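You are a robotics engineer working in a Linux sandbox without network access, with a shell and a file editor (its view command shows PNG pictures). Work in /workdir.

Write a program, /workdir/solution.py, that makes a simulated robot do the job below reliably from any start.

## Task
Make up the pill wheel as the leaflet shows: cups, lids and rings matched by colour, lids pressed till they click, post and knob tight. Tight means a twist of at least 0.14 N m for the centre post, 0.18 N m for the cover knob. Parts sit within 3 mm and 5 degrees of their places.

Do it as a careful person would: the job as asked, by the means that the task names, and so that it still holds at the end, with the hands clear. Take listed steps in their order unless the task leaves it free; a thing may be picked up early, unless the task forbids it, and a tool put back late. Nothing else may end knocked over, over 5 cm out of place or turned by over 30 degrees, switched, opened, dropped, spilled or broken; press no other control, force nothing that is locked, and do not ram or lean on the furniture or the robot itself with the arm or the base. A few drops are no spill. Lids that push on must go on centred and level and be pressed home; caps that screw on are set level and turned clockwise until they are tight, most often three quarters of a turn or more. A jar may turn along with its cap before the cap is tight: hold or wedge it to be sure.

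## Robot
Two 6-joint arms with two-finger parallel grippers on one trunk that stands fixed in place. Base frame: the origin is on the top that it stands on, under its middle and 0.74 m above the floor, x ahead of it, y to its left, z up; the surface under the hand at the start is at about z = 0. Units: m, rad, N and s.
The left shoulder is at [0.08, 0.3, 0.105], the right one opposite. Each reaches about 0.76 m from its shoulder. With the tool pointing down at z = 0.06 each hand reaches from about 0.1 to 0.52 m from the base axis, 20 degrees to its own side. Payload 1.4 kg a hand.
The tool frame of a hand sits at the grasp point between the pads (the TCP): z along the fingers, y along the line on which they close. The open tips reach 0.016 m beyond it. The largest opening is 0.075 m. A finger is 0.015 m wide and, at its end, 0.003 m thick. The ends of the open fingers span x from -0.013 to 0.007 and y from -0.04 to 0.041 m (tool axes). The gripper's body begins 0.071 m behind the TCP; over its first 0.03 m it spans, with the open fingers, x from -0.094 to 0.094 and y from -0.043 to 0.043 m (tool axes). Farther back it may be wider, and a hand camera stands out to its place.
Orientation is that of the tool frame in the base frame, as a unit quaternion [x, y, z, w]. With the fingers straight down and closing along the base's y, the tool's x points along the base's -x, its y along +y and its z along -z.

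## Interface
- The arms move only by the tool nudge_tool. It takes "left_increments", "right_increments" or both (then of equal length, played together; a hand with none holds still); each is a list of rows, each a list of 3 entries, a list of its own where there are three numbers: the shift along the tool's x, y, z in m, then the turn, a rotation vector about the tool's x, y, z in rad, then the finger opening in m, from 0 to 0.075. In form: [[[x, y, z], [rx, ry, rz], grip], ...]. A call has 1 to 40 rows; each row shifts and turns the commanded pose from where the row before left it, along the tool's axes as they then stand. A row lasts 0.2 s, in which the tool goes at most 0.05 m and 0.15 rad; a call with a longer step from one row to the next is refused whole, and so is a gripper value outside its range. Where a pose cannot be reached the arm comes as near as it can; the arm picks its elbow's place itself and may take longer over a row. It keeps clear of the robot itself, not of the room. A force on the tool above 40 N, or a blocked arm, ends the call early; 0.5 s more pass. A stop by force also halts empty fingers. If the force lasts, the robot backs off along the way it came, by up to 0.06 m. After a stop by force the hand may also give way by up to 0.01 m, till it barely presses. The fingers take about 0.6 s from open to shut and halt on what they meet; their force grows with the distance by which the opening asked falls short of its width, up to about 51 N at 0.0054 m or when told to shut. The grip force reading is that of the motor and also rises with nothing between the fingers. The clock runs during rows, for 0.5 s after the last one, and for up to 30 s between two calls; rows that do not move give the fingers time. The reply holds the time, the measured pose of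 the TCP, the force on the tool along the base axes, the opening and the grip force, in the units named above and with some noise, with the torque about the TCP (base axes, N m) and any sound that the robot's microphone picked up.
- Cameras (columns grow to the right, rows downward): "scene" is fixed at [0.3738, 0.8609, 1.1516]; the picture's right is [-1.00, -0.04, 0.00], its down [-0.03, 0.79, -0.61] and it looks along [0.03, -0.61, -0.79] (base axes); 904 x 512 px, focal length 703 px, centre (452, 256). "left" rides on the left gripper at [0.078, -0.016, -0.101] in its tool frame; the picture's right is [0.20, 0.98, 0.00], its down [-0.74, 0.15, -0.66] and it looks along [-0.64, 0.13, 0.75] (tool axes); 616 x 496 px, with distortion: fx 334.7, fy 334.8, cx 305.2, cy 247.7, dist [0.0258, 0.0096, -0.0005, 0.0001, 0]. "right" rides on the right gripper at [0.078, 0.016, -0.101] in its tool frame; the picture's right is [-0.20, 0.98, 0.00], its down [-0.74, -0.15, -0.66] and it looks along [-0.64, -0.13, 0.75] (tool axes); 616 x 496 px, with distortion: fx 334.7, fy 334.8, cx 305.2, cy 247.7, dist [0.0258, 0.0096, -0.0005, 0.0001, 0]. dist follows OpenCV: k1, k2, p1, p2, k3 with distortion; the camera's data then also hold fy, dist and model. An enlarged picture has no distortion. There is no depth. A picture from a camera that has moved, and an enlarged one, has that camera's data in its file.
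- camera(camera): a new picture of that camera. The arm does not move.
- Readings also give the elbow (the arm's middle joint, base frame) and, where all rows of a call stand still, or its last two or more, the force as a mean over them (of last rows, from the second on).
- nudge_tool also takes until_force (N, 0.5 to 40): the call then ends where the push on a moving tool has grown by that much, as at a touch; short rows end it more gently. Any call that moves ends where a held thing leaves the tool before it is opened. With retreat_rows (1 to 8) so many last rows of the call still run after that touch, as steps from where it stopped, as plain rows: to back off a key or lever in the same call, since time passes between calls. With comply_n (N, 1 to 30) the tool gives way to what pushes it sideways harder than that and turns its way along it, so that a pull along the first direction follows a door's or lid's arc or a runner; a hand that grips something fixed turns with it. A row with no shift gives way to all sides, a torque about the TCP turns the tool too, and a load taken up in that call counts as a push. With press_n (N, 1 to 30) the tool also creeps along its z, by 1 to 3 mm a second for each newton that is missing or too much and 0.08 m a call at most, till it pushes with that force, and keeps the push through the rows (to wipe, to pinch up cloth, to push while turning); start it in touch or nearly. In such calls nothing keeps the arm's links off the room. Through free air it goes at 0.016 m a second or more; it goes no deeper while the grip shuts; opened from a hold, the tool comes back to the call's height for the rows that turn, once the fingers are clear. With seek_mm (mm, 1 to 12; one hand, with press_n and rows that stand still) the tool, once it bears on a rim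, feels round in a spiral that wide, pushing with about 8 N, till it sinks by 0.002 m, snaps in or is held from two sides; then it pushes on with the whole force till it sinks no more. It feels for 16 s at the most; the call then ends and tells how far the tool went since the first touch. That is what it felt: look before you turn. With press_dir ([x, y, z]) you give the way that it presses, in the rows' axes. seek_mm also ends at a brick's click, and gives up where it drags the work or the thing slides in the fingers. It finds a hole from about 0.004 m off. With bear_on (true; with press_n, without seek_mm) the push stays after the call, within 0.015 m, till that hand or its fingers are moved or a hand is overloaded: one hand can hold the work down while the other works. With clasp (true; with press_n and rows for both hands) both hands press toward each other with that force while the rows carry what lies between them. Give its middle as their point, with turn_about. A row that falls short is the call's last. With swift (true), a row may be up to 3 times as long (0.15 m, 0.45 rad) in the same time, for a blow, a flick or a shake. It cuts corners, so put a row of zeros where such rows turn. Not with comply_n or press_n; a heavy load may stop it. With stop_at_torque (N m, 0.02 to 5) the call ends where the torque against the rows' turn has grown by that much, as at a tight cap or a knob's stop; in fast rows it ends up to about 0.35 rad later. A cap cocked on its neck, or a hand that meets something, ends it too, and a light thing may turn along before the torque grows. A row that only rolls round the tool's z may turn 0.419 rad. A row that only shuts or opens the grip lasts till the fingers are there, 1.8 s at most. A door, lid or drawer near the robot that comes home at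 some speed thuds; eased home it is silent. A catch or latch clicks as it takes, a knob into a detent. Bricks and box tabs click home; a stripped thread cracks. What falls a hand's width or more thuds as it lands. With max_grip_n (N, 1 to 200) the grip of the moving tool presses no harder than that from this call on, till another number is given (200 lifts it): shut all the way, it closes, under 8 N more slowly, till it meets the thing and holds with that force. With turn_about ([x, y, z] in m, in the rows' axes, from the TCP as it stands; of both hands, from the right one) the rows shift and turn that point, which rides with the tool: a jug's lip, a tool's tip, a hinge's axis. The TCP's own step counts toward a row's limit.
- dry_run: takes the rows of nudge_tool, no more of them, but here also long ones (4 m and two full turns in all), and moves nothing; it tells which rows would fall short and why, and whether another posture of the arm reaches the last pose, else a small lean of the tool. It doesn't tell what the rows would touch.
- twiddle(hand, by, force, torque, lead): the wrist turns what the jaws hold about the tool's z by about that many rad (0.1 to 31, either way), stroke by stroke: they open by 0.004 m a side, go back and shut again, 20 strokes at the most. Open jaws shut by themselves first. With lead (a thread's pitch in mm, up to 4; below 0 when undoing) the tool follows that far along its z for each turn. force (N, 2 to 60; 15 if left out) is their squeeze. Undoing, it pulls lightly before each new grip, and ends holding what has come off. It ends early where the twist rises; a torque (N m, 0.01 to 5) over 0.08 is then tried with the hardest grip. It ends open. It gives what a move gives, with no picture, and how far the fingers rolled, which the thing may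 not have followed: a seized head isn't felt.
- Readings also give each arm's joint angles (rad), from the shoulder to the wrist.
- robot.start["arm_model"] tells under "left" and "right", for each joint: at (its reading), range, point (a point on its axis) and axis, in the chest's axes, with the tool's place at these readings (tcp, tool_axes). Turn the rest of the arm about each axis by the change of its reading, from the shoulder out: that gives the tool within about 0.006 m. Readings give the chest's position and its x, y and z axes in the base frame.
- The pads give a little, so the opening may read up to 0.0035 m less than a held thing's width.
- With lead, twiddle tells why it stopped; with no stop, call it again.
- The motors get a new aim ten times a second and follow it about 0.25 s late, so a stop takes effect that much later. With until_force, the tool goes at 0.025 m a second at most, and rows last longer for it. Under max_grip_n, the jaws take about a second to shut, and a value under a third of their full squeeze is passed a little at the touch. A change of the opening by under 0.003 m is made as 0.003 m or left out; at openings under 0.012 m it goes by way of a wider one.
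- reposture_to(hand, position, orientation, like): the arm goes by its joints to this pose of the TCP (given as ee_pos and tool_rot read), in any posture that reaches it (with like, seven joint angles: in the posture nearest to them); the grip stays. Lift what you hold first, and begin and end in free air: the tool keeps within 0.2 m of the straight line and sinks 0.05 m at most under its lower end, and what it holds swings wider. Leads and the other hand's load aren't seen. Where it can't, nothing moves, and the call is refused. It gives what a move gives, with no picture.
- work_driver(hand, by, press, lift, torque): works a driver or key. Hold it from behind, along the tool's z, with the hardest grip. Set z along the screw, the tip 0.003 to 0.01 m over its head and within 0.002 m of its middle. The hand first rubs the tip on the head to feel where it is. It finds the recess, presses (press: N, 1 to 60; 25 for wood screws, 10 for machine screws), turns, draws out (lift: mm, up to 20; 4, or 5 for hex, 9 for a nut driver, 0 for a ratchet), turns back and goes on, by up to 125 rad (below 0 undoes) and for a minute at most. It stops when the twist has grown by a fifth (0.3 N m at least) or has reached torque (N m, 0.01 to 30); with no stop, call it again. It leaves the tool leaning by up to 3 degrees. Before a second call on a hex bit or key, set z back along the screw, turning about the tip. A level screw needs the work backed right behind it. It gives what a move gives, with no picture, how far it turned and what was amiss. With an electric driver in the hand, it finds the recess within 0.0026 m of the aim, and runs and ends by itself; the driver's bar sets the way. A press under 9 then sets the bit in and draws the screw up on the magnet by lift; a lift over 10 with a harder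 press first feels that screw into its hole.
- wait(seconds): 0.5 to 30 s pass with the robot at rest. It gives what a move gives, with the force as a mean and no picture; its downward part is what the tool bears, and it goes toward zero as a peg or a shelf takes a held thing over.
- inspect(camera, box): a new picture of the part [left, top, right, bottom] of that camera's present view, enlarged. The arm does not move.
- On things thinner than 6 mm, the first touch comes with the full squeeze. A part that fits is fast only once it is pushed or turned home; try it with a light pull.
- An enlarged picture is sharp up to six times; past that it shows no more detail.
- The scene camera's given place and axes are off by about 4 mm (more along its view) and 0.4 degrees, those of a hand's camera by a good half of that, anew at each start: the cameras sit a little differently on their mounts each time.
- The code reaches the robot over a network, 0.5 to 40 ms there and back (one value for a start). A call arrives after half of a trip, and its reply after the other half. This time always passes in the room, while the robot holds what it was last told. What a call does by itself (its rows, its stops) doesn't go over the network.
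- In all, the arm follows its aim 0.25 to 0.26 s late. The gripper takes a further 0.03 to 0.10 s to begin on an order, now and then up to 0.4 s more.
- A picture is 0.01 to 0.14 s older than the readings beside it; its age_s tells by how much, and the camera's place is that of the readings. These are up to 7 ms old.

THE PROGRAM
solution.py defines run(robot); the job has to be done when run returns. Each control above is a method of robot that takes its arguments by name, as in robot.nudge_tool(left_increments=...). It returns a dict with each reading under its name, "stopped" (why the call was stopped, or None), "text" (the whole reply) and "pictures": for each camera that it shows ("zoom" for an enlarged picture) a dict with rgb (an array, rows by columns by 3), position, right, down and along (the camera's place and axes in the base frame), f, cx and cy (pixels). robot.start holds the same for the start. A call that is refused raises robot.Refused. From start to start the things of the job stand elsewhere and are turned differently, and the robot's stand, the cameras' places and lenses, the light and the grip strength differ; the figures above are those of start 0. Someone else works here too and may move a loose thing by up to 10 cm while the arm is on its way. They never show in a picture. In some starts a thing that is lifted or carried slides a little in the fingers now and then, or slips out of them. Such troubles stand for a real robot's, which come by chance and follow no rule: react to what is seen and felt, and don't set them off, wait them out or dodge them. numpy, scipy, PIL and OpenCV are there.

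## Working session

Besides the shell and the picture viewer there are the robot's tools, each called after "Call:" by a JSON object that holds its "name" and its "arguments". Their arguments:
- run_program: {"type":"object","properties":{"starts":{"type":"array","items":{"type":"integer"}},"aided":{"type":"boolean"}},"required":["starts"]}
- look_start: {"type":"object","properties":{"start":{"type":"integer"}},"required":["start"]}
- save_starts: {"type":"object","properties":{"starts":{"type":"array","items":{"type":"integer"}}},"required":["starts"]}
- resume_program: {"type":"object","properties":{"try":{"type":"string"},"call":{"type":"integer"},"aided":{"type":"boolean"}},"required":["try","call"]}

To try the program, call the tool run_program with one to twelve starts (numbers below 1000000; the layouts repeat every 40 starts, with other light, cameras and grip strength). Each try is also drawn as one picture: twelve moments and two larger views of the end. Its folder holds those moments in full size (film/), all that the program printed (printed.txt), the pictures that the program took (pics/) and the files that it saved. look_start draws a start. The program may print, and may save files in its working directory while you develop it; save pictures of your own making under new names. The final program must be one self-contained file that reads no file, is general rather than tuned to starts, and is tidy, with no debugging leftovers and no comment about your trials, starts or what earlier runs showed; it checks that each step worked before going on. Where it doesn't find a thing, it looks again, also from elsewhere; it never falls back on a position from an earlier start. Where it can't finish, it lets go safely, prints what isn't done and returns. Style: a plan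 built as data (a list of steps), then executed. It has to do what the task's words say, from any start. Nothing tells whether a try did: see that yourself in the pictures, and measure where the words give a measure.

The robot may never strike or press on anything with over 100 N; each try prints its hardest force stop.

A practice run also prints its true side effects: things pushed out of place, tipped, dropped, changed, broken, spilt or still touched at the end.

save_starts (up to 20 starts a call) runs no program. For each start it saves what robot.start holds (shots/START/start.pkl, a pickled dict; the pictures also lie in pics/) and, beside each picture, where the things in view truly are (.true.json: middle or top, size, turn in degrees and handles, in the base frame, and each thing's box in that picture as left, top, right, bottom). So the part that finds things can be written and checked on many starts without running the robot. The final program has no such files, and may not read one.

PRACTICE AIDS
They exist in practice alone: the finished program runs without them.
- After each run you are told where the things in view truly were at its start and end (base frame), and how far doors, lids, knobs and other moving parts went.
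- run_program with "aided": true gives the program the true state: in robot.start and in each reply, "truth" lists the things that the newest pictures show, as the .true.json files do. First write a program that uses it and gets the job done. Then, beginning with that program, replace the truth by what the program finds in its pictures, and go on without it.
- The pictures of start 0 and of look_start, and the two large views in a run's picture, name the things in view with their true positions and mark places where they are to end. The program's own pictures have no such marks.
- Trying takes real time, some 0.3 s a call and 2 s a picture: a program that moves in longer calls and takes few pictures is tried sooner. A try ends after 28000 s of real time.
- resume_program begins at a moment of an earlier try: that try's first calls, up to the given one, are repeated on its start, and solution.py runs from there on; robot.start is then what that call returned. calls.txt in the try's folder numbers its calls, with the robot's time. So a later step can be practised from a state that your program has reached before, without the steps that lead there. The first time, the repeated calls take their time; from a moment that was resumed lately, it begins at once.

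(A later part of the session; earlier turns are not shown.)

View /workdir/view/a.png

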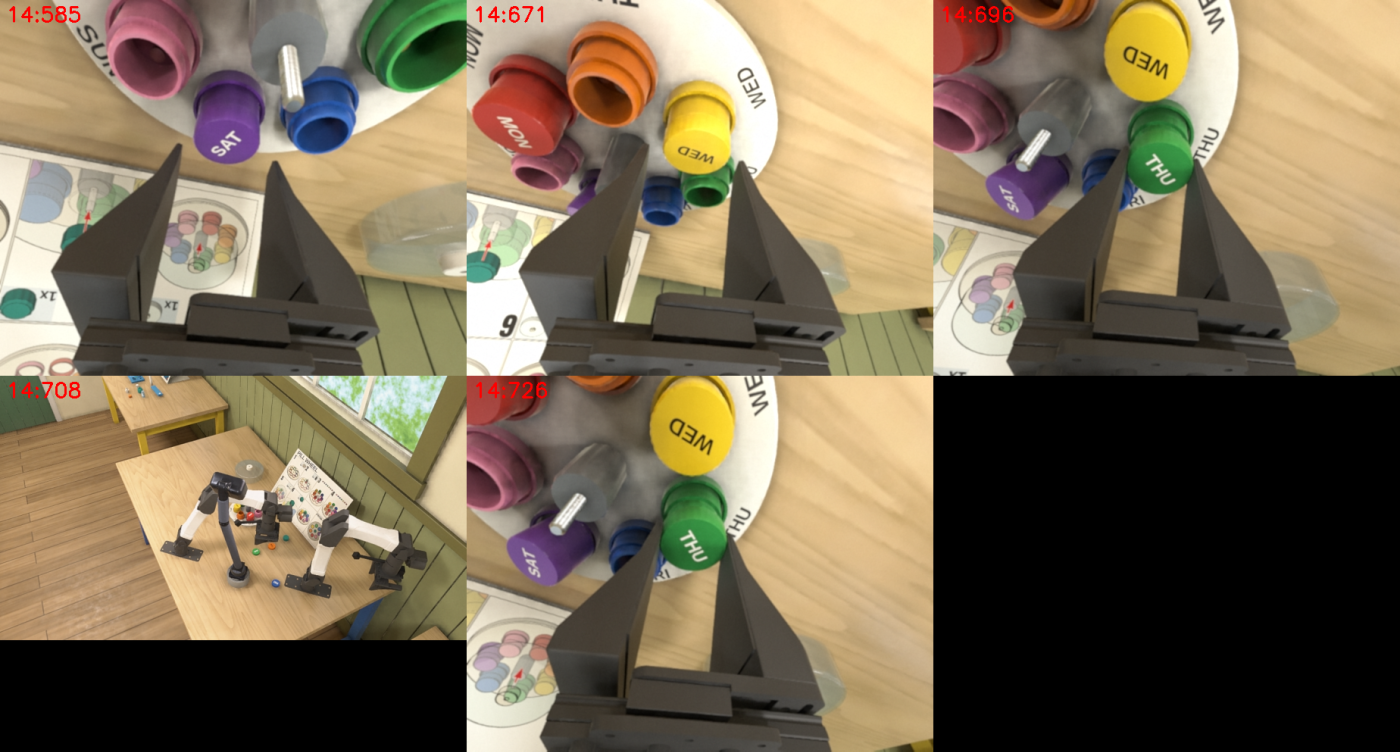

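```bash
cd /workdir && wc -l src/*.py && cat src/a_head.py src/b_view.py
```

```text
  106 src/a_head.py
  213 src/b_view.py
  210 src/c_arm.py
  263 src/d_table.py
  189 src/e_survey.py
  185 src/f_sight.py
  222 src/g_hands.py
  179 src/h_fit.py
   98 src/i_plan.py
 1665 total
"""Makes up the pill wheel: post, cups, lids, cover and knob, in the leaflet's order.

The left hand assembles with its fingers upright. Things beyond that reach are
first fetched to a free spot, by the right hand or by the leaning left hand.
Every grasp and every fit is lined up and checked with the hand's own camera.
"""
import itertools
from dataclasses import dataclass
from functools import cached_property, lru_cache

import cv2
import numpy as np
from scipy.optimize import least_squares
from scipy.spatial import ConvexHull
from scipy.spatial.transform import Rotation

# The kit. Outlines are solids of revolution: (radius, height) of each rim, in metres.
COLOURS = ("red", "orange", "yellow", "green", "blue", "purple", "pink")  # clockwise
DECK = 0.014
RING_CIRCLE = 0.058
DISC = ((0.1, 0.0), (0.1, 0.0125), (0.0985, DECK))
RING = ((0.021, DECK), (0.021, DECK + 0.009))
STUD_TOP = 0.025
POST_BODY, POST_TOP = 0.042, 0.068
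COVER_RADIUS, COVER_ROOF = 0.085, 0.042
SEAT_HEIGHTS = {"post": DECK, "cup": DECK, "lid": DECK + 0.0215, "cover": DECK + 0.002, "knob": DECK + 0.059}
SHAPES = {
    "cup": ((0.015, 0.0), (0.01735, 0.002), (0.0174, 0.0215), (0.0156, 0.0265), (0.0152, 0.028)),
    "lid": ((0.0178, 0.0), (0.0176, 0.0103), (0.0167, 0.0113)),
    "knob": ((0.0143, 0.0), (0.0147, 0.014), (0.012, 0.018)),
    "post": ((0.0126, 0.0), (0.0124, POST_BODY)),
    "cover": ((0.0169, 0.04), (0.0169, 0.0558), (0.016, 0.057)),
}
HUES = {  # first hue, last hue, least and greatest saturation
    "red": (-6, 16, 0.52, 1.0), "orange": (16, 34, 0.62, 1.0), "yellow": (37, 62, 0.6, 1.0),
    "green": (85, 148, 0.25, 1.0), "teal": (150, 192, 0.25, 1.0), "blue": (198, 245, 0.25, 1.0),
    "purple": (250, 308, 0.22, 1.0), "pink": (312, 370, 0.13, 0.56),
}

UP = np.array([0.0, 0.0, 1.0])
FINGERS_DOWN = np.diag([-1.0, 1.0, -1.0])


class Trouble(Exception):
    """A step did not come out as it should."""


def turn(vector):
    return cv2.Rodrigues(np.asarray(vector, float))[0]


def turn_vector(matrix):
    return Rotation.from_matrix(matrix).as_rotvec()


def heading(angle):
    return np.array([np.cos(angle), np.sin(angle), 0.0])


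def bearing(vector):
    return np.arctan2(vector[1], vector[0])


def wrap(angle):
    return (angle + np.pi) % (2 * np.pi) - np.pi


def span(a, b):
    """Distance between two places, seen from above."""
    return float(np.hypot(a[0] - b[0], a[1] - b[1]))


@dataclass
class Pose:
    R: np.ndarray
    p: np.ndarray

    def __matmul__(self, other):
        if isinstance(other, Pose):
            return Pose(self.R @ other.R, self.R @ other.p + self.p)
        return np.asarray(other, float) @ self.R.T + self.p

    def inverse(self):
        return Pose(self.R.T, -self.R.T @ self.p)

    def shifted(self, by):
        return Pose(self.R, self.p + by)

    @property
    def tilt(self):
        return float(np.arccos(np.clip(self.R[2, 2], -1, 1)))


def standing(place, yaw=0.0):
    return Pose(turn(UP * yaw), np.array(place, float))


def facing(yaw, pitch=0.0):
    """Tool axes with a level closing line, the fingers leaning toward yaw by pitch."""
    return turn(UP * yaw) @ turn([0, -pitch, 0]) @ FINGERS_DOWN


def ring_place(colour):
    return RING_CIRCLE * heading(-2 * np.pi * COLOURS.index(colour) / len(COLOURS))


# ---------------------------------------------------------------- pictures

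class View:
    """A picture without distortion, and the pose of the camera that took it."""

    def __init__(self, picture):
        self.focal = np.array([picture["f"], picture.get("fy", picture["f"])], float)
        self.centre = np.array([picture["cx"], picture["cy"]], float)
        self.K = np.array([[self.focal[0], 0, self.centre[0]], [0, self.focal[1], self.centre[1]], [0, 0, 1]])
        rgb = np.ascontiguousarray(picture["rgb"])
        if "dist" in picture:
            rgb = cv2.undistort(rgb, self.K, np.array(picture["dist"], float))
        axes = np.array([picture["right"], picture["down"], picture["along"]], float).T
        self.pose = Pose(Rotation.from_matrix(axes).as_matrix(), np.array(picture["position"], float))
        self.size = np.array(rgb.shape[1::-1])
        self.rgb = rgb.astype(np.float32) / 255
        self.light = self.rgb ** 2.2
        self.tone = cv2.transform(np.log(self.rgb + 0.08), np.array([[1, -1, 0], [0, -1, 1], [0.13, 0.13, 0.13]]))
        smooth = cv2.GaussianBlur(self.rgb, (0, 0), 0.8)
        self.hue, self.sat, self.val = cv2.split(cv2.cvtColor(smooth, cv2.COLOR_RGB2HSV))
        wood = (self.hue > 26) & (self.hue < 47) & (self.sat > 0.24) & (self.sat < 0.6) & (self.val > 0.35)
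        enough = wood.mean() > 0.03
        self.wood_val = float(np.percentile(self.val[wood], 60)) if enough else float(np.median(self.val))
        self.wood_sat = float(np.median(self.sat[wood])) if enough else 0.38
        self.masks = {"wood": wood.astype(np.float32)}

    def project(self, points):
        local = (np.asarray(points, float) - self.pose.p) @ self.pose.R
        return local[..., :2] / np.maximum(local[..., 2:], 1e-3) * self.focal + self.centre

    def scale(self, point):
        """Pixels to a metre at that point."""
        return self.focal[0] / max((point - self.pose.p) @ self.pose.R[:, 2], 1e-3)

    def shows(self, point, margin=0.0):
        """Whether the point, with this many metres round it, is inside the picture."""
        pixel, rim = self.project(point), margin * self.scale(point)
        return bool((pixel > rim).all() and (pixel < self.size - rim).all())

    def mask(self, paint):
        """How well each pixel agrees with a paint, from 0 to 1."""
        if paint not in self.masks:
            value = self.val / self.wood_val
            if paint in HUES:
                first, last, least, most = HUES[paint]
                found = ((self.hue - first) % 360 < last - first) & (self.sat > least) & (self.sat <= most) & (value > 0.14)
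            elif paint.startswith("pale"):
                first, last = HUES[paint.split()[1]][:2]
                found = ((self.hue - first + 8) % 360 < last - first + 16) & (self.sat > 0.08)
            elif paint == "grey":
                found = np.clip((0.85 - self.sat / self.wood_sat) / 0.3, 0, 1) * (value > 0.3) * (value < 1.0)
            elif paint == "clear":
                found = np.clip((0.85 - self.sat / self.wood_sat) / 0.3, 0, 1) * (value > 0.45)
            elif paint == "paper":
                found = (self.sat < 0.55 * self.wood_sat) & (value > 0.6)
            elif paint == "white":
                whiteness = self.val * (1 - self.sat)
                found = np.clip((whiteness / np.median(whiteness) - 1.1) / 0.2, 0, 1)
            else:
                found = (value < 0.48) & (self.sat < 0.4)
            self.masks[paint] = found.astype(np.float32)
        return self.masks[paint]


class Camera:
    def __init__(self, robot, name):
        self.robot, self.name = robot, name
        first = View(robot.start["pictures"][name])
        self.given, self.focal, self.centre, self.size = first.pose, first.focal, first.centre, first.size

    def view(self, pose, at=None, radius=0.04):
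        """A new picture; enlarged round a point, if one is named, as seen from the camera's pose."""
        if at is None:
            return View(self.robot.camera(camera=self.name)["pictures"][self.name])
        local = pose.inverse() @ at
        depth = max(local[2], 0.03)
        half = self.size * np.clip(radius * self.focal[0] * np.linalg.norm(local) / depth ** 2 / self.size[1], 1 / 12, 0.5)
        middle = np.clip(local[:2] / depth * self.focal + self.centre, half, self.size - half)
        box = np.concatenate([middle - half, middle + half]).round().tolist()
        return View(self.robot.inspect(camera=self.name, box=box)["pictures"]["zoom"])

    def look(self, at=None, radius=0.04):
        return self.view(self.given, at, radius)


def sample(image, pixels):
    grid = np.asarray(pixels, np.float32)
    rows = grid.reshape(-1, grid.shape[-2], 2)
    return cv2.remap(image, rows, None, cv2.INTER_LINEAR).reshape(grid.shape[:-1] + image.shape[2:])


def rims(shape, place=(0.0, 0.0, 0.0), count=60):
    angles = np.linspace(0, 2 * np.pi, count, endpoint=False)
    circle = np.stack([np.cos(angles), np.sin(angles), 0 * angles], 1)
    return np.concatenate([circle * radius + UP * height for radius, height in shape]) + place


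def silhouette(view, pose, points):
    pixels = view.project(pose @ points).astype(np.float32)
    order = cv2.convexHull(pixels, returnPoints=False)[:, 0]
    return points[order], pixels[order]


def outline(view, pose, points, count=64):
    """Evenly spaced points on a convex solid's outline, their pixels and outward normals."""
    corners, pixels = silhouette(view, pose, points)
    sides = np.roll(pixels, -1, 0) - pixels
    lengths = np.linalg.norm(sides, axis=1) + 1e-9
    ends = np.cumsum(lengths)
    along = (np.arange(count) + 0.5) * ends[-1] / count
    side = np.searchsorted(ends, along)
    part = (1 - (ends[side] - along) / lengths[side])[:, None]
    spots = corners[side] * (1 - part) + np.roll(corners, -1, 0)[side] * part
    seen = view.project(pose @ spots)
    normals = sides[side][:, ::-1] * [1, -1] / lengths[side][:, None]
    normals *= np.sign(((seen - pixels.mean(0)) * normals).sum(1))[:, None]
    return spots, seen, normals


def paint_tone(view, paint, pixels):
    """The colour that a paint has within this outline, or None if it isn't there."""
    left, top = np.clip(pixels.min(0), 0, view.size).astype(int)
    right, bottom = np.clip(pixels.max(0) + 1, 0, view.size).astype(int)
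    inside = np.zeros((bottom - top, right - left), np.uint8)
    if inside.size:
        cv2.fillConvexPoly(inside, (pixels - [left, top]).astype(np.int32), 1)
    tones = view.tone[top:bottom, left:right][inside * view.mask(paint)[top:bottom, left:right] > 0.5]
    return np.median(tones, axis=0) if len(tones) > 10 else None


def edge_offsets(view, paint, pixels, normals, reach):
    """How far along each normal the paint ends; nan where it doesn't, or where a finger hides it."""
    tone = paint_tone(view, paint, pixels)
    if tone is None:
        return np.full(len(pixels), np.nan)
    steps = np.arange(-reach - 5, reach + 5.1, 0.5)
    line = pixels[:, None] + normals[:, None] * steps[:, None]
    unlike = np.square(sample(view.tone, line) - tone).sum(2)
    total = np.cumsum(1 - np.minimum(unlike / max(np.percentile(unlike[:, -4:].mean(1), 45), 0.01), 1), 1)
    fall = (2 * total[:, 7:-7] - total[:, :-14] - total[:, 14:]) / 7
    near = 1 - 0.4 * (steps[7:-7] / (reach + 2)) ** 2
    best = np.argmax(fall * near, 1)
    rough = steps[7:-7][best] + 0.25
    change = np.square(np.diff(sample(view.light, line), axis=1)).sum(2) + 1e-12
    middles = steps[:-1] + 0.25
    for width in (2.0, 1.5):
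        weight = change * np.exp(-0.5 * ((middles - rough[:, None]) / width) ** 2)
        rough = (weight * middles).sum(1) / weight.sum(1)
    beyond = pixels + normals * (rough[:, None] + 4)
    good = ((beyond > 6) & (beyond < view.size - 6)).all(1) & (fall[np.arange(len(best)), best] > 0.2)
    return np.where(good & (sample(view.mask("dark"), beyond) < 0.5), rough, np.nan)


def fit(view, solids, guess, slack, sway, hidden_by=()):
    """Pulls the outlines of painted solids onto the picture's edges.

    slack (m) and sway (rad) say how far off the guess may be; hidden_by lists pixel
    polygons where no edge is to be taken. Returns the pose and the share of the
    outline in view that lies on an edge.
    """
    middle = np.mean([points.mean(0) for _, points in solids], 0)
    pose, share = guess, 0.0
    widest = max(3.0, min(40.0, np.max(slack) * view.scale(guess @ middle)))
    looseness = np.concatenate([np.broadcast_to(slack, 3), np.broadcast_to(sway, 3)])
    for reach in (widest, 0.6 * widest + 1, 0.25 * widest + 2, 3.0, 2.5):
        shapes = [(paint, silhouette(view, pose, points)[1]) for paint, points in solids]
        found, count = [], 0
        for index, (paint, points) in enumerate(solids):
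            spots, pixels, normals = outline(view, pose, points)
            covers = [s for i, (p, s) in enumerate(shapes) if p == paint and i != index] + list(hidden_by)
            free = np.array([all(cv2.pointPolygonTest(c, tuple(map(float, u)), True) < -3 for c in covers) for u in pixels])
            offsets = edge_offsets(view, paint, pixels, normals, reach)
            good = free & np.isfinite(offsets)
            count += np.sum(free & ((pixels > 0) & (pixels < view.size)).all(1))
            found.append((spots[good], (pixels + normals * offsets[:, None])[good], normals[good]))
        spots, edges, normals = (np.concatenate(column) for column in zip(*found))
        if len(spots) < 12:
            return guess, 0.0
        for _ in range(4):
            world, pivot = pose @ spots, pose @ middle
            miss = ((view.project(world) - edges) * normals).sum(1)
            pull = np.stack([((view.project(world + 1e-5 * axis) - edges) * normals).sum(1) - miss for axis in np.eye(3)], 1) / 1e-5
            slopes = np.hstack([pull, np.cross(world - pivot, pull)])
            weights = 1 / (1 + (miss / (0.3 * reach)) ** 2) / max(4.0, 0.1 * reach ** 2)
            moved = np.concatenate([pivot - guess @ middle, turn_vector(pose.R @ guess.R.T)])
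            normal = slopes.T @ (slopes * weights[:, None]) + np.diag(looseness ** -2.0)
            step = -np.linalg.solve(normal, slopes.T @ (weights * miss) + moved * looseness ** -2.0)
            R = turn(step[3:]) @ pose.R
            pose = Pose(R, pivot + step[:3] - R @ middle)
        share = float(np.sum(np.abs(miss) < 1.0 + 0.00025 * view.scale(pivot))) / max(count, 16 * len(solids), 48)
    return pose, share


def match(view, paint, points, guess, slack):
    """Slides a solid's silhouette over the picture; returns the pose where it agrees best, and how well."""
    middle = guess @ points.mean(0)
    at = view.project(middle)
    shape = silhouette(view, guess, points)[1] - at
    shrink = min(1.0, 14 / np.abs(shape).max())
    body = np.zeros((45, 45), np.uint8)
    cv2.fillConvexPoly(body, np.round(shape * shrink + 22).astype(np.int32), 1)
    band = cv2.dilate(body, np.ones((9, 9), np.uint8)) - body
    kernel = (body / body.sum() - 0.7 * band / band.sum()).astype(np.float32)
    small = cv2.resize(view.mask(paint), None, fx=shrink, fy=shrink, interpolation=cv2.INTER_AREA)
    score = cv2.filter2D(small, -1, kernel, borderType=cv2.BORDER_CONSTANT)
    pixels = (np.stack(np.indices(score.shape)[::-1], -1) + 0.5) / shrink - 0.5
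    score[np.linalg.norm(pixels - at, axis=2) > slack * view.scale(middle) + 1 / shrink] = -1
    best = np.unravel_index(np.argmax(score), score.shape)
    shift = view.pose.R[:, :2] @ (pixels[best] - at) / view.scale(middle)
    ray = (middle + shift - view.pose.p) / np.linalg.norm(middle + shift - view.pose.p)
    return guess.shifted(shift + ray * np.clip(shift[2] / max(-ray[2], 0.1), -slack, slack)), float(score[best])
```

```bash
cd /workdir && cat src/c_arm.py src/d_table.py
```

```text
# ---------------------------------------------------------------- arms

UPPER_ARM, FOREARM, WRIST_LINK = 0.264, 0.2522, 0.074
SHOULDER_OUT, SHOULDER_UP, ELBOW_BEND = 0.02, 0.105, 0.2404
CRANK = np.array([0.044, 0.0, 0.1664])  # from the grasp point to the wrist
STOP_WEIGHTS = np.array([1, 1, 0.4, 1, 1, 1])  # a nearly straight elbow has little reach left to give
WIDE_OPEN = 0.075
STILL = [0.0, 0.0, 0.0]
# What an arm's readings may be off by: joint zeros, place and slant of its foot, droop of the wrist, camera mount.
ERROR_SPREAD = np.array([0.02] * 3 + [0.05] * 3 + [0.015] * 3 + [0.008] * 2 + [0.02] * 2 + [0.004] * 3)


def linkage(root, joints):
    """Shoulder, elbow, forearm's end and wrist, and the pose of the tool."""
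    swing, lift, elbow, nod, lean, roll = joints
    out = heading(swing)
    pitch = np.pi - ELBOW_BEND - lift - elbow - nod
    links = [root + SHOULDER_OUT * out + SHOULDER_UP * UP]
    for length, slope in ((UPPER_ARM, lift), (FOREARM, lift + elbow), (WRIST_LINK, np.pi - pitch)):
        links.append(links[-1] + length * (np.sin(slope) * out + np.cos(slope) * UP))
    axes = wrist_axes(swing, pitch, lean, roll)
    return np.array(links), Pose(axes @ FINGERS_DOWN, links[-1] - axes @ CRANK)


def wrist_axes(swing, pitch, lean, roll):
    return turn(UP * swing) @ turn([0, -pitch, 0]) @ turn([lean, 0, 0]) @ turn(UP * roll)


def to_polar(root, pose):
    """Swing and radius of the wrist, height of the grasp point, and the hand's pitch, lean and roll."""
    axes = pose.R @ FINGERS_DOWN
    wrist = pose.p + axes @ CRANK - root
    local = turn(-UP * bearing(wrist)) @ axes
    return np.array([bearing(wrist), np.hypot(wrist[0], wrist[1]), pose.p[2], np.arctan2(-local[0, 2], local[2, 2]),
                     -np.arcsin(np.clip(local[1, 2], -1, 1)), np.arctan2(local[1, 0], local[1, 1])])


def from_polar(root, polar):
    swing, radius, height, pitch, lean, roll = polar
    axes = wrist_axes(swing, pitch, lean, roll)
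    place = root + radius * heading(swing) - axes @ CRANK
    return Pose(axes @ FINGERS_DOWN, np.array([place[0], place[1], height]))


def joints_for(root, pose):
    swing, radius, height, pitch, lean, roll = to_polar(root, pose)
    out = radius - WRIST_LINK * np.sin(pitch) - SHOULDER_OUT
    up = height + (pose.R @ FINGERS_DOWN @ CRANK)[2] + WRIST_LINK * np.cos(pitch) - SHOULDER_UP
    stretch = (out ** 2 + up ** 2 - UPPER_ARM ** 2 - FOREARM ** 2) / (2 * UPPER_ARM * FOREARM)
    elbow = np.arccos(np.clip(stretch, -1, 1))
    lift = np.arctan2(out, up) - np.arctan2(FOREARM * np.sin(elbow), UPPER_ARM + FOREARM * np.cos(elbow))
    return np.array([swing, lift, elbow, np.pi - ELBOW_BEND - pitch - lift - elbow, lean, roll])


def joint_errors(joints, errors):
    pitch = np.pi - ELBOW_BEND - joints[1:4].sum()
    return errors[:6] + [0, 0, 0, errors[11] * np.sin(pitch), errors[12] * np.sin(joints[4]), 0]


class Arm:
    """One arm. Its poses are true ones; what the motors read is corrected by the calibration."""

    def __init__(self, robot, side):
        self.robot, self.side = robot, side
        self.sign = 1 if side == "left" else -1
        self.root = np.array([0.06, 0.3 * self.sign, 0.0])
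        back, inward = 2.58, 3.02
        self.lowest = np.array([-inward if self.sign > 0 else -back, -1.53, 0.1, -1.53, -1.53, -2.05])
        self.highest = np.array([back if self.sign > 0 else inward, 2.05, 2.8, 1.53, 1.53, 2.05])
        self.errors = np.zeros(len(ERROR_SPREAD))
        self.calibrated = False
        self.gap = WIDE_OPEN
        self.load = self.hold = None  # the thing in the hand, and its pose in the tool's axes
        self.hold_as_seen = None
        self.clicked = False
        self.note(robot.start)
        self.camera = Camera(robot, side)
        self.mount = self.reading.inverse() @ self.camera.given
        self.mount_shift = np.zeros(3)

    def note(self, reply):
        self.reply = reply
        self.reading = Pose(Rotation.from_quat(reply[self.side + "_tool_rot"]).as_matrix(),
                            np.array(reply[self.side + "_ee_pos"], float))
        self.opening = reply[self.side + "_opening"]

    def foot(self, errors):
        slant = turn([errors[9], errors[10], 0])
        return Pose(slant, self.root - slant @ self.root + errors[6:9])

    def true_pose(self, reading, errors):
        joints = joints_for(self.root, reading)
        return self.foot(errors) @ linkage(self.root, joints + joint_errors(joints, errors))[1]

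    def lens(self, errors):
        """The camera's pose in the tool's axes."""
        return Pose(turn(errors[13:16]) @ self.mount.R, self.mount.p + self.mount_shift)

    @property
    def pose(self):
        return self.true_pose(self.reading, self.errors)

    def joints(self, pose):
        """What the joints have to read for the tool to be there."""
        true = joints_for(self.root, self.foot(self.errors).inverse() @ pose)
        return true - joint_errors(true - joint_errors(true, self.errors), self.errors)

    def reserve(self, pose):
        """How far the nearest joint stays from its stop, in rad; negative beyond reach."""
        read = self.joints(pose)
        both = np.array([read, read + joint_errors(read, self.errors)])
        return float(min(((both - self.lowest) * STOP_WEIGHTS).min(), (self.highest - both).min()))

    def aim(self, pose):
        """The reading that brings the tool there, or as near as the joints allow."""
        return linkage(self.root, np.clip(self.joints(pose), self.lowest + 0.01, self.highest - 0.01))[1]

    def nearest(self, pose, reserve=0.07):
        """The pose, leaned out and drawn in just enough to be within reach."""
        out = heading(bearing(pose.p - self.root))
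        for lean in np.arange(0.0, 0.7, 0.025):
            eased = Pose(turn(np.cross(out, UP) * lean) @ pose.R, pose.p - 0.05 * lean * out)
            if self.reserve(eased) > reserve:
                return eased
        return self.true_pose(self.aim(pose), self.errors)

    def rows(self, path):
        rows, last = [], self.reading
        for pose in path:
            aim = self.aim(pose)
            for between in line(last, aim, 0.045, 0.14):
                step = last.inverse() @ between
                rows.append([step.p.tolist(), turn_vector(step.R).tolist(), self.gap])
                last = between
        return rows

    def keeps_clear(self, path):
        """Asks the robot whether the arm could follow the path without meeting the robot itself."""
        aims = [self.reading] + [self.aim(pose) for pose in path[::-1][::len(path) // 40 + 1][::-1]]
        steps = [a.inverse() @ b for a, b in zip(aims, aims[1:])]
        rows = [[step.p.tolist(), turn_vector(step.R).tolist(), self.gap] for step in steps]
        return not rows or "would meet" not in self.robot.dry_run(**{self.side + "_increments": rows})["text"]

    def play(self, rows, **options):
        """Runs the rows; tells whether they ended at the torque that the options name."""
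        for first in range(0, len(rows), 40):
            self.note(self.robot.nudge_tool(**{self.side + "_increments": rows[first:first + 40]}, **options))
            self.clicked |= any(sound in self.reply["text"] for sound in ("snap", "click"))
            if self.reply["stopped"]:
                if "stop_at_torque" in options and "torque" in self.reply["stopped"]:
                    return True
                raise Trouble(f"the {self.side} arm {self.reply['stopped']}")
            if "out of reach" in self.reply["text"]:
                break
        return False

    def pause(self, count=1):
        return [[STILL, STILL, self.gap]] * count

    def follow(self, path, **options):
        return self.play(self.rows(path) + self.pause(), **options)

    def move(self, goal, pace=0.02, **options):
        return self.follow(line(self.pose, goal, pace, 0.12), **options)

    def settle(self, goal, within=0.001, tries=4):
        """Nudges the trailing joints on until the tool is at the goal, by half steps once it has overshot."""
        before, part = np.zeros(3), 1.0
        for _ in range(tries):
            miss, swivel = goal.p - self.pose.p, turn_vector(goal.R @ self.pose.R.T)
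            if np.linalg.norm(miss * [1, 1, 0.6]) < within and np.linalg.norm(swivel) < 20 * within:
                return
            if miss @ before < -0.6 * before @ before:
                part = 0.6
            before = miss
            self.move(Pose(turn(part * swivel) @ self.pose.R, self.pose.p + part * miss))

    def press(self, force, depth=0.012):
        """Creeps straight down, by about that depth at most, until it pushes with that force."""
        self.play(self.pause(3 + int(depth / 0.0024)), press_n=force, press_dir=(self.pose.R.T @ -UP).tolist())

    def rise(self, height):
        self.move(self.nearest(above(self.pose, height), 0.035))

    def jaws(self, gap, **options):
        self.gap = float(np.clip(gap, 0, WIDE_OPEN))
        self.play(self.pause(3), **options)

    def grips(self, thing):
        return -0.006 < self.opening - thing.width < 0.002

    def look(self, at=None, radius=0.04):
        view = self.camera.view(self.pose @ self.lens(self.errors), at, radius)
        self.reading = view.pose @ self.mount.inverse()
        view.pose = self.pose @ self.lens(self.errors)
        return view


def above(pose, height):
    """Up from a pose of the tool; a leaning hand also draws back a little."""
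    return pose.shifted(height * (UP - 0.35 * pose.R[:, 2] * [1, 1, 0]))


def line(start, end, pace, twist):
    """Poses in even steps after start, up to end."""
    shift, swivel = end.p - start.p, turn_vector(end.R @ start.R.T)
    count = int(max(np.linalg.norm(shift) / pace, np.linalg.norm(swivel) / twist)) + 1
    return [Pose(turn(swivel * k / count) @ start.R, start.p + shift * k / count) for k in range(1, count + 1)]


# ---------------------------------------------------------------- the table and the room on it

BULK = {  # radius, bottom and top of the cylinders that enclose each kind of thing
    "cup": ((0.0175, 0.0, 0.028),), "lid": ((0.018, 0.0, 0.011),), "knob": ((0.015, 0.0, 0.018),),
    "post": ((0.013, 0.0, POST_BODY), (0.003, POST_BODY, POST_TOP)),
    "cover": ((COVER_RADIUS, 0.0, COVER_ROOF), (0.017, COVER_ROOF, 0.057)),
}
PAGE_WIDTH, PAGE_HEIGHT, PAGE_LEAN = 0.42, 0.297, 0.49
WALL_BEHIND_PAGE = 0.22
FIXTURES = np.array([[0, 0, 0.05, 0.04], [0, 0, 0.04, 0.1]]  # x, y, radius, top: the mast's foot and the arms' feet
                    + [[0.06, y, 0.045, 0.15] for y in (-0.3, 0.3)]
                    + [[0.06 + x, y + side, 0.024, 0.012] for y in (-0.3, 0.3) for x in (-0.016, 0.016)
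                       for side in (-0.08, -0.05, 0.05, 0.08)])
MAST = np.array([[-0.35 * rise, 0, 0.08 + rise, 0.025] for rise in np.arange(0.02, 0.45, 0.025)])


@dataclass(eq=False)
class Thing:
    """A loose part. Its pose has the origin in the middle of its underside, and z along its axis."""
    kind: str
    paint: str
    pose: Pose = None
    fitted: bool = False
    tried: tuple = ()  # arms and tool axes with which taking it has failed

    def __str__(self):
        return f"{self.paint} {self.kind}" if self.kind in ("cup", "lid") else self.kind

    @cached_property
    def points(self):
        return rims(SHAPES[self.kind])

    @property
    def middle(self):
        return self.pose @ self.points.mean(0)

    @property
    def upright(self):
        return self.pose.tilt < 0.4

    @property
    def radius(self):
        return BULK[self.kind][0][0]

    @property
    def width(self):
        """Where the fingers take it."""
        return 2 * max(radius for radius, _ in SHAPES[self.kind])

    def pillars(self, pose):
        if pose.tilt < 0.4:
            return [[*pose.p[:2], radius, pose.p[2] + top] for radius, _, top in BULK[self.kind]]
        discs = [(pose @ (UP * height), radius) for radius, bottom, top in BULK[self.kind]
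                 for height in np.linspace(bottom, top, 4)]
        return [[*middle[:2], radius, middle[2] + radius] for middle, radius in discs]

    @cached_property
    def shell(self):
        """Points that stand for the thing while it is carried."""
        circles = [(radius, height) for radius, bottom, top in BULK[self.kind] for height in (bottom, top)]
        circles += [(radius, 0.0) for radius in np.arange(0.01, self.radius - 0.01, 0.02)]
        return rims(circles, count=32 if self.kind == "cover" else 8)


@lru_cache(maxsize=64)
def hand_balls(gap, sign):
    """Spheres that fill the fingers, the gripper and its camera: x, y, z in the tool's axes, and radius."""
    balls = []
    for z in (0.0145, 0.008, 0.0, -0.01, -0.022, -0.036, -0.052):
        radius = np.interp(z, (-0.06, -0.04, -0.02, 0.0, 0.016), (0.013, 0.011, 0.0065, 0.003, 0.0015))
        first, last = 0.007 - radius, z - 0.021 + 1.4 * radius
        for x in np.linspace(first, last, int((first - last) / max(1.3 * radius, 0.005)) + 2):
            balls += [[x, side * (gap / 2 + radius), z, radius] for side in (-1, 1)]
    balls += [[x, y, -0.085, 0.02] for x in (-0.076, -0.044, -0.012) for y in (-0.025, 0.0, 0.025)]
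    balls += [[-0.044, 0, z, 0.033] for z in (-0.11, -0.14)]
    balls += [[0.03, -0.006 * sign, -0.12, 0.01], [0.055, -0.011 * sign, -0.115, 0.01], [0.084, -0.017 * sign, -0.109, 0.0185]]
    return np.array(balls)


def arm_balls(arm, pose, gap):
    """Spheres for the hand, for wrist and forearm, and for the upper arm."""
    hand = hand_balls(round(gap, 3), arm.sign)
    joints = joints_for(arm.root, pose)
    shoulder, elbow, cuff, wrist = linkage(arm.root, joints)[0]
    ahead = np.cross(wrist - cuff, np.cross(heading(joints[0]), UP)) / -WRIST_LINK
    fore = [wrist, wrist + 0.055 * ahead] + [cuff + (elbow - cuff) * part for part in np.linspace(0, 1, 6)]
    upper = [shoulder + (elbow - shoulder) * part for part in np.linspace(0, 1, 7)]
    return (np.column_stack([pose @ hand[:, :3], hand[:, 3]]),
            np.column_stack([fore, np.full(len(fore), 0.038)]), np.column_stack([upper, np.full(len(upper), 0.033)]))


def gap_to_pillars(balls, pillars):
    if not len(pillars):
        return 1.0
    aside = np.linalg.norm(balls[:, None, :2] - pillars[:, :2], axis=2) - pillars[:, 2]
    above = balls[:, None, 2] - pillars[:, 3]
    distance = np.hypot(np.maximum(aside, 0), np.maximum(above, 0)) + np.minimum(np.maximum(aside, above), 0)
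    return float((distance - balls[:, 3:]).min())


def gap_to_balls(balls, others):
    return float((np.linalg.norm(balls[:, None, :3] - others[:, :3], axis=2) - balls[:, 3:] - others[:, 3]).min())


class Table:
    """What is known to stand on the table."""

    def __init__(self, robot):
        self.robot = robot
        self.left, self.right = self.arms = Arm(robot, "left"), Arm(robot, "right")
        self.scene = Camera(robot, "scene")
        self.wheel = None  # its x points to the red ring
        self.leaflet = None  # origin in the middle of the page's lower edge, x out of the page
        self.last_seen = np.array([0.35, 0.15, 0.0])  # where a search begins
        self.ground = FIXTURES[:, :2].tolist()  # places known to lie on the table
        self.post, self.cover, self.knob = Thing("post", "grey"), Thing("cover", "white"), Thing("knob", "teal")
        self.cups = {colour: Thing("cup", colour) for colour in COLOURS}
        self.lids = {colour: Thing("lid", colour) for colour in COLOURS}
        self.things = [self.post, *self.cups.values(), *self.lids.values(), self.cover, self.knob]

    def seat(self, thing):
        """Where the thing belongs, in the wheel's axes."""
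        centre = ring_place(thing.paint) if thing.kind in ("cup", "lid") else np.zeros(3)
        return centre + UP * SEAT_HEIGHTS[thing.kind]

    def move_wheel(self, pose):
        for thing in self.things:
            if thing.fitted:
                thing.pose = standing(pose @ self.seat(thing))
        self.wheel = pose

    def lose(self, thing):
        self.last_seen, thing.pose, thing.tried = thing.pose.p, None, ()

    def lose_wheel(self):
        self.last_seen, self.wheel = self.wheel.p, None

    def standing_things(self):
        held = [arm.load for arm in self.arms]
        return [thing for thing in self.things if thing.pose is not None and thing not in held]

    def on_wheel(self, place):
        return self.wheel is not None and span(place, self.wheel.p) < DISC[0][0]

    def missing(self):
        return [thing for thing in self.things if thing.pose is None]

    def other(self, arm):
        return self.right if arm is self.left else self.left

    @property
    def fixtures(self):
        """The robot's own feet, where the calibration has found them to stand."""
        return FIXTURES + np.append(self.left.errors[6:8], (0, 0))

    def pillars(self, without=None):
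        pillars = [pillar for thing in self.standing_things() if thing is not without for pillar in thing.pillars(thing.pose)]
        if self.wheel is not None:
            x, y, z = self.wheel.p
            pillars += [[x, y, 0.1, z + DECK], [x, y, 0.004, z + STUD_TOP]]
            pillars += [[*(self.wheel @ ring_place(colour))[:2], RING[1][0], z + RING[1][1]] for colour in COLOURS]
        return np.array(pillars + self.fixtures.tolist())

    def gap_to_leaflet(self, balls):
        if self.leaflet is None:
            return 1.0
        x, y, z = (self.leaflet.inverse() @ balls[:, :3]).T
        beyond = np.array([x * np.cos(PAGE_LEAN) + z * np.sin(PAGE_LEAN), np.abs(y) - PAGE_WIDTH / 2,
                           z - PAGE_HEIGHT * np.cos(PAGE_LEAN)])
        page = np.linalg.norm(np.maximum(beyond, 0), axis=0) + np.minimum(beyond.max(0), 0)
        return float((np.minimum(page, x + WALL_BEHIND_PAGE) - balls[:, 3]).min())


def berth(table, arm):
    """Where the arm waits: out to its own side, as far as the wall allows."""
    poses = [from_polar(arm.root, [swing * arm.sign, radius, 0.14, 0, 0, 0]) for radius in (0.29, 0.21) for swing in (1.5, 1.9)]
    return max(poses, key=lambda pose: min(table.gap_to_leaflet(arm_balls(arm, pose, WIDE_OPEN)[0]), 0.06))


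class Room:
    """Tells how much room one arm has at a pose, among the things as they stand now.

    The other arm counts as waiting at its berth, with a wide margin, unless the room is for a move right now.
    """

    def __init__(self, table, arm, target=None, target_pose=None, right_now=False, floor=0.0):
        self.table, self.arm, self.floor, other = table, arm, floor, table.other(arm)
        self.pillars = table.pillars(without=target)
        self.aimed_at = np.array(target.pillars(target_pose) if target_pose is not None else [])
        self.balls = np.vstack([MAST, *arm_balls(other, other.pose if right_now else berth(table, other), other.gap)])
        self.balls[:, 3] += 0.0 if right_now else 0.025

    def at(self, pose, gap, carried=None):
        hand, fore, upper = arm_balls(self.arm, pose, gap)
        if carried is not None:
            hand = np.vstack([hand, np.column_stack([pose @ carried, np.zeros(len(carried))])])
        moving = np.vstack([hand, fore])
        # The table and the thing aimed at are well known, so the hand may come nearer to them.
        known = min((moving[:, 2] - moving[:, 3]).min() - self.floor, gap_to_pillars(moving, self.aimed_at))
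        return min(3 * known + 0.006, gap_to_pillars(moving, self.pillars), gap_to_balls(np.vstack([moving, upper]), self.balls),
                   gap_to_balls(np.vstack([hand, fore[:2]]), upper) - 0.025, self.table.gap_to_leaflet(moving))


def routes(table, arm, goal):
    """Paths to the goal, best first: up as far as needed, round the arm's foot, drawn in if need be, and down."""
    room = Room(table, arm, right_now=True)
    carried = None if arm.load is None else arm.hold @ arm.load.shell
    wanted = 0.025 if arm.calibrated else 0.04
    ends = [(pose.p, room.at(pose, arm.gap, carried) - 0.003) for pose in (arm.pose, goal)]
    start, end = (to_polar(arm.root, pose) for pose in (arm.pose, goal))
    hanging = 0.016 if carried is None else max(pose.p[2] - (pose @ carried)[:, 2].min() for pose in (arm.pose, goal))
    lowest = hanging + (POST_TOP + 0.02 if table.missing() else 0.05)
    tight = []
    for tucked, height in itertools.product((1.0, 0.32, 0.24, 0.18), np.arange(lowest, 0.22, 0.02)):
        corners = [start.copy() for _ in range(3)] + [end.copy() for _ in range(3)]
        for index in (1, 2, 3, 4):
            corners[index][2] = max(corners[index][2], height)
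        for index in (2, 3):
            corners[index][1] = min(corners[index][1], tucked)
        path = []
        for a, b in zip(corners, corners[1:]):
            count = int(np.ceil(np.linalg.norm((b - a) / [0.03 / max(a[1], b[1], 0.25), 0.03, 0.025, 0.11, 0.11, 0.135])))
            path += [arm.nearest(from_polar(arm.root, a + (b - a) * k / count)) for k in range(1, count + 1)]
        spare = min((room.at(pose, arm.gap, carried) - min(wanted, *(had + 0.25 * span(pose.p, place) for place, had in ends))
                     for pose in path), default=0.0)
        if spare >= 0:
            yield path
        elif spare >= 0.008 - wanted:
            tight.append((spare, path))
    yield from (path for _, path in sorted(tight, key=lambda option: -option[0]))


def passable(table, arm, goal, drop=0.0):
    """Whether the hand gets to the goal, the last stretch straight down, without meeting the robot itself."""
    park(table, table.other(arm))
    leeway = [goal.shifted(0.003 * (heading(angle) - UP)) for angle in np.arange(0, 6, 1.5)]
    paths = routes(table, arm, arm.nearest(above(goal, drop)))
    return any(arm.keeps_clear(path + leeway) for path in itertools.islice(paths, 0, 5, 2))


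def travel(table, arm, goal):
    """Takes the hand to the goal, or as near as it reaches, with the other arm out of the way."""
    park(table, table.other(arm))
    go(table, arm, goal)


def go(table, arm, goal):
    goal = arm.nearest(goal)
    for _ in range(4):
        path = next(filter(arm.keeps_clear, routes(table, arm, goal)), None) or next(routes(table, arm, goal), None)
        if path is None:
            raise Trouble(f"the {arm.side} arm has no free way")
        arm.follow(path)
        if np.linalg.norm(arm.pose.p - goal.p) < 0.025 and np.linalg.norm(turn_vector(arm.pose.R @ goal.R.T)) < 0.15:
            return
    raise Trouble(f"the {arm.side} arm falls short")


def park(table, arm):
    if span(arm.pose.p, berth(table, arm).p) > 0.06:
        go(table, arm, berth(table, arm))
```

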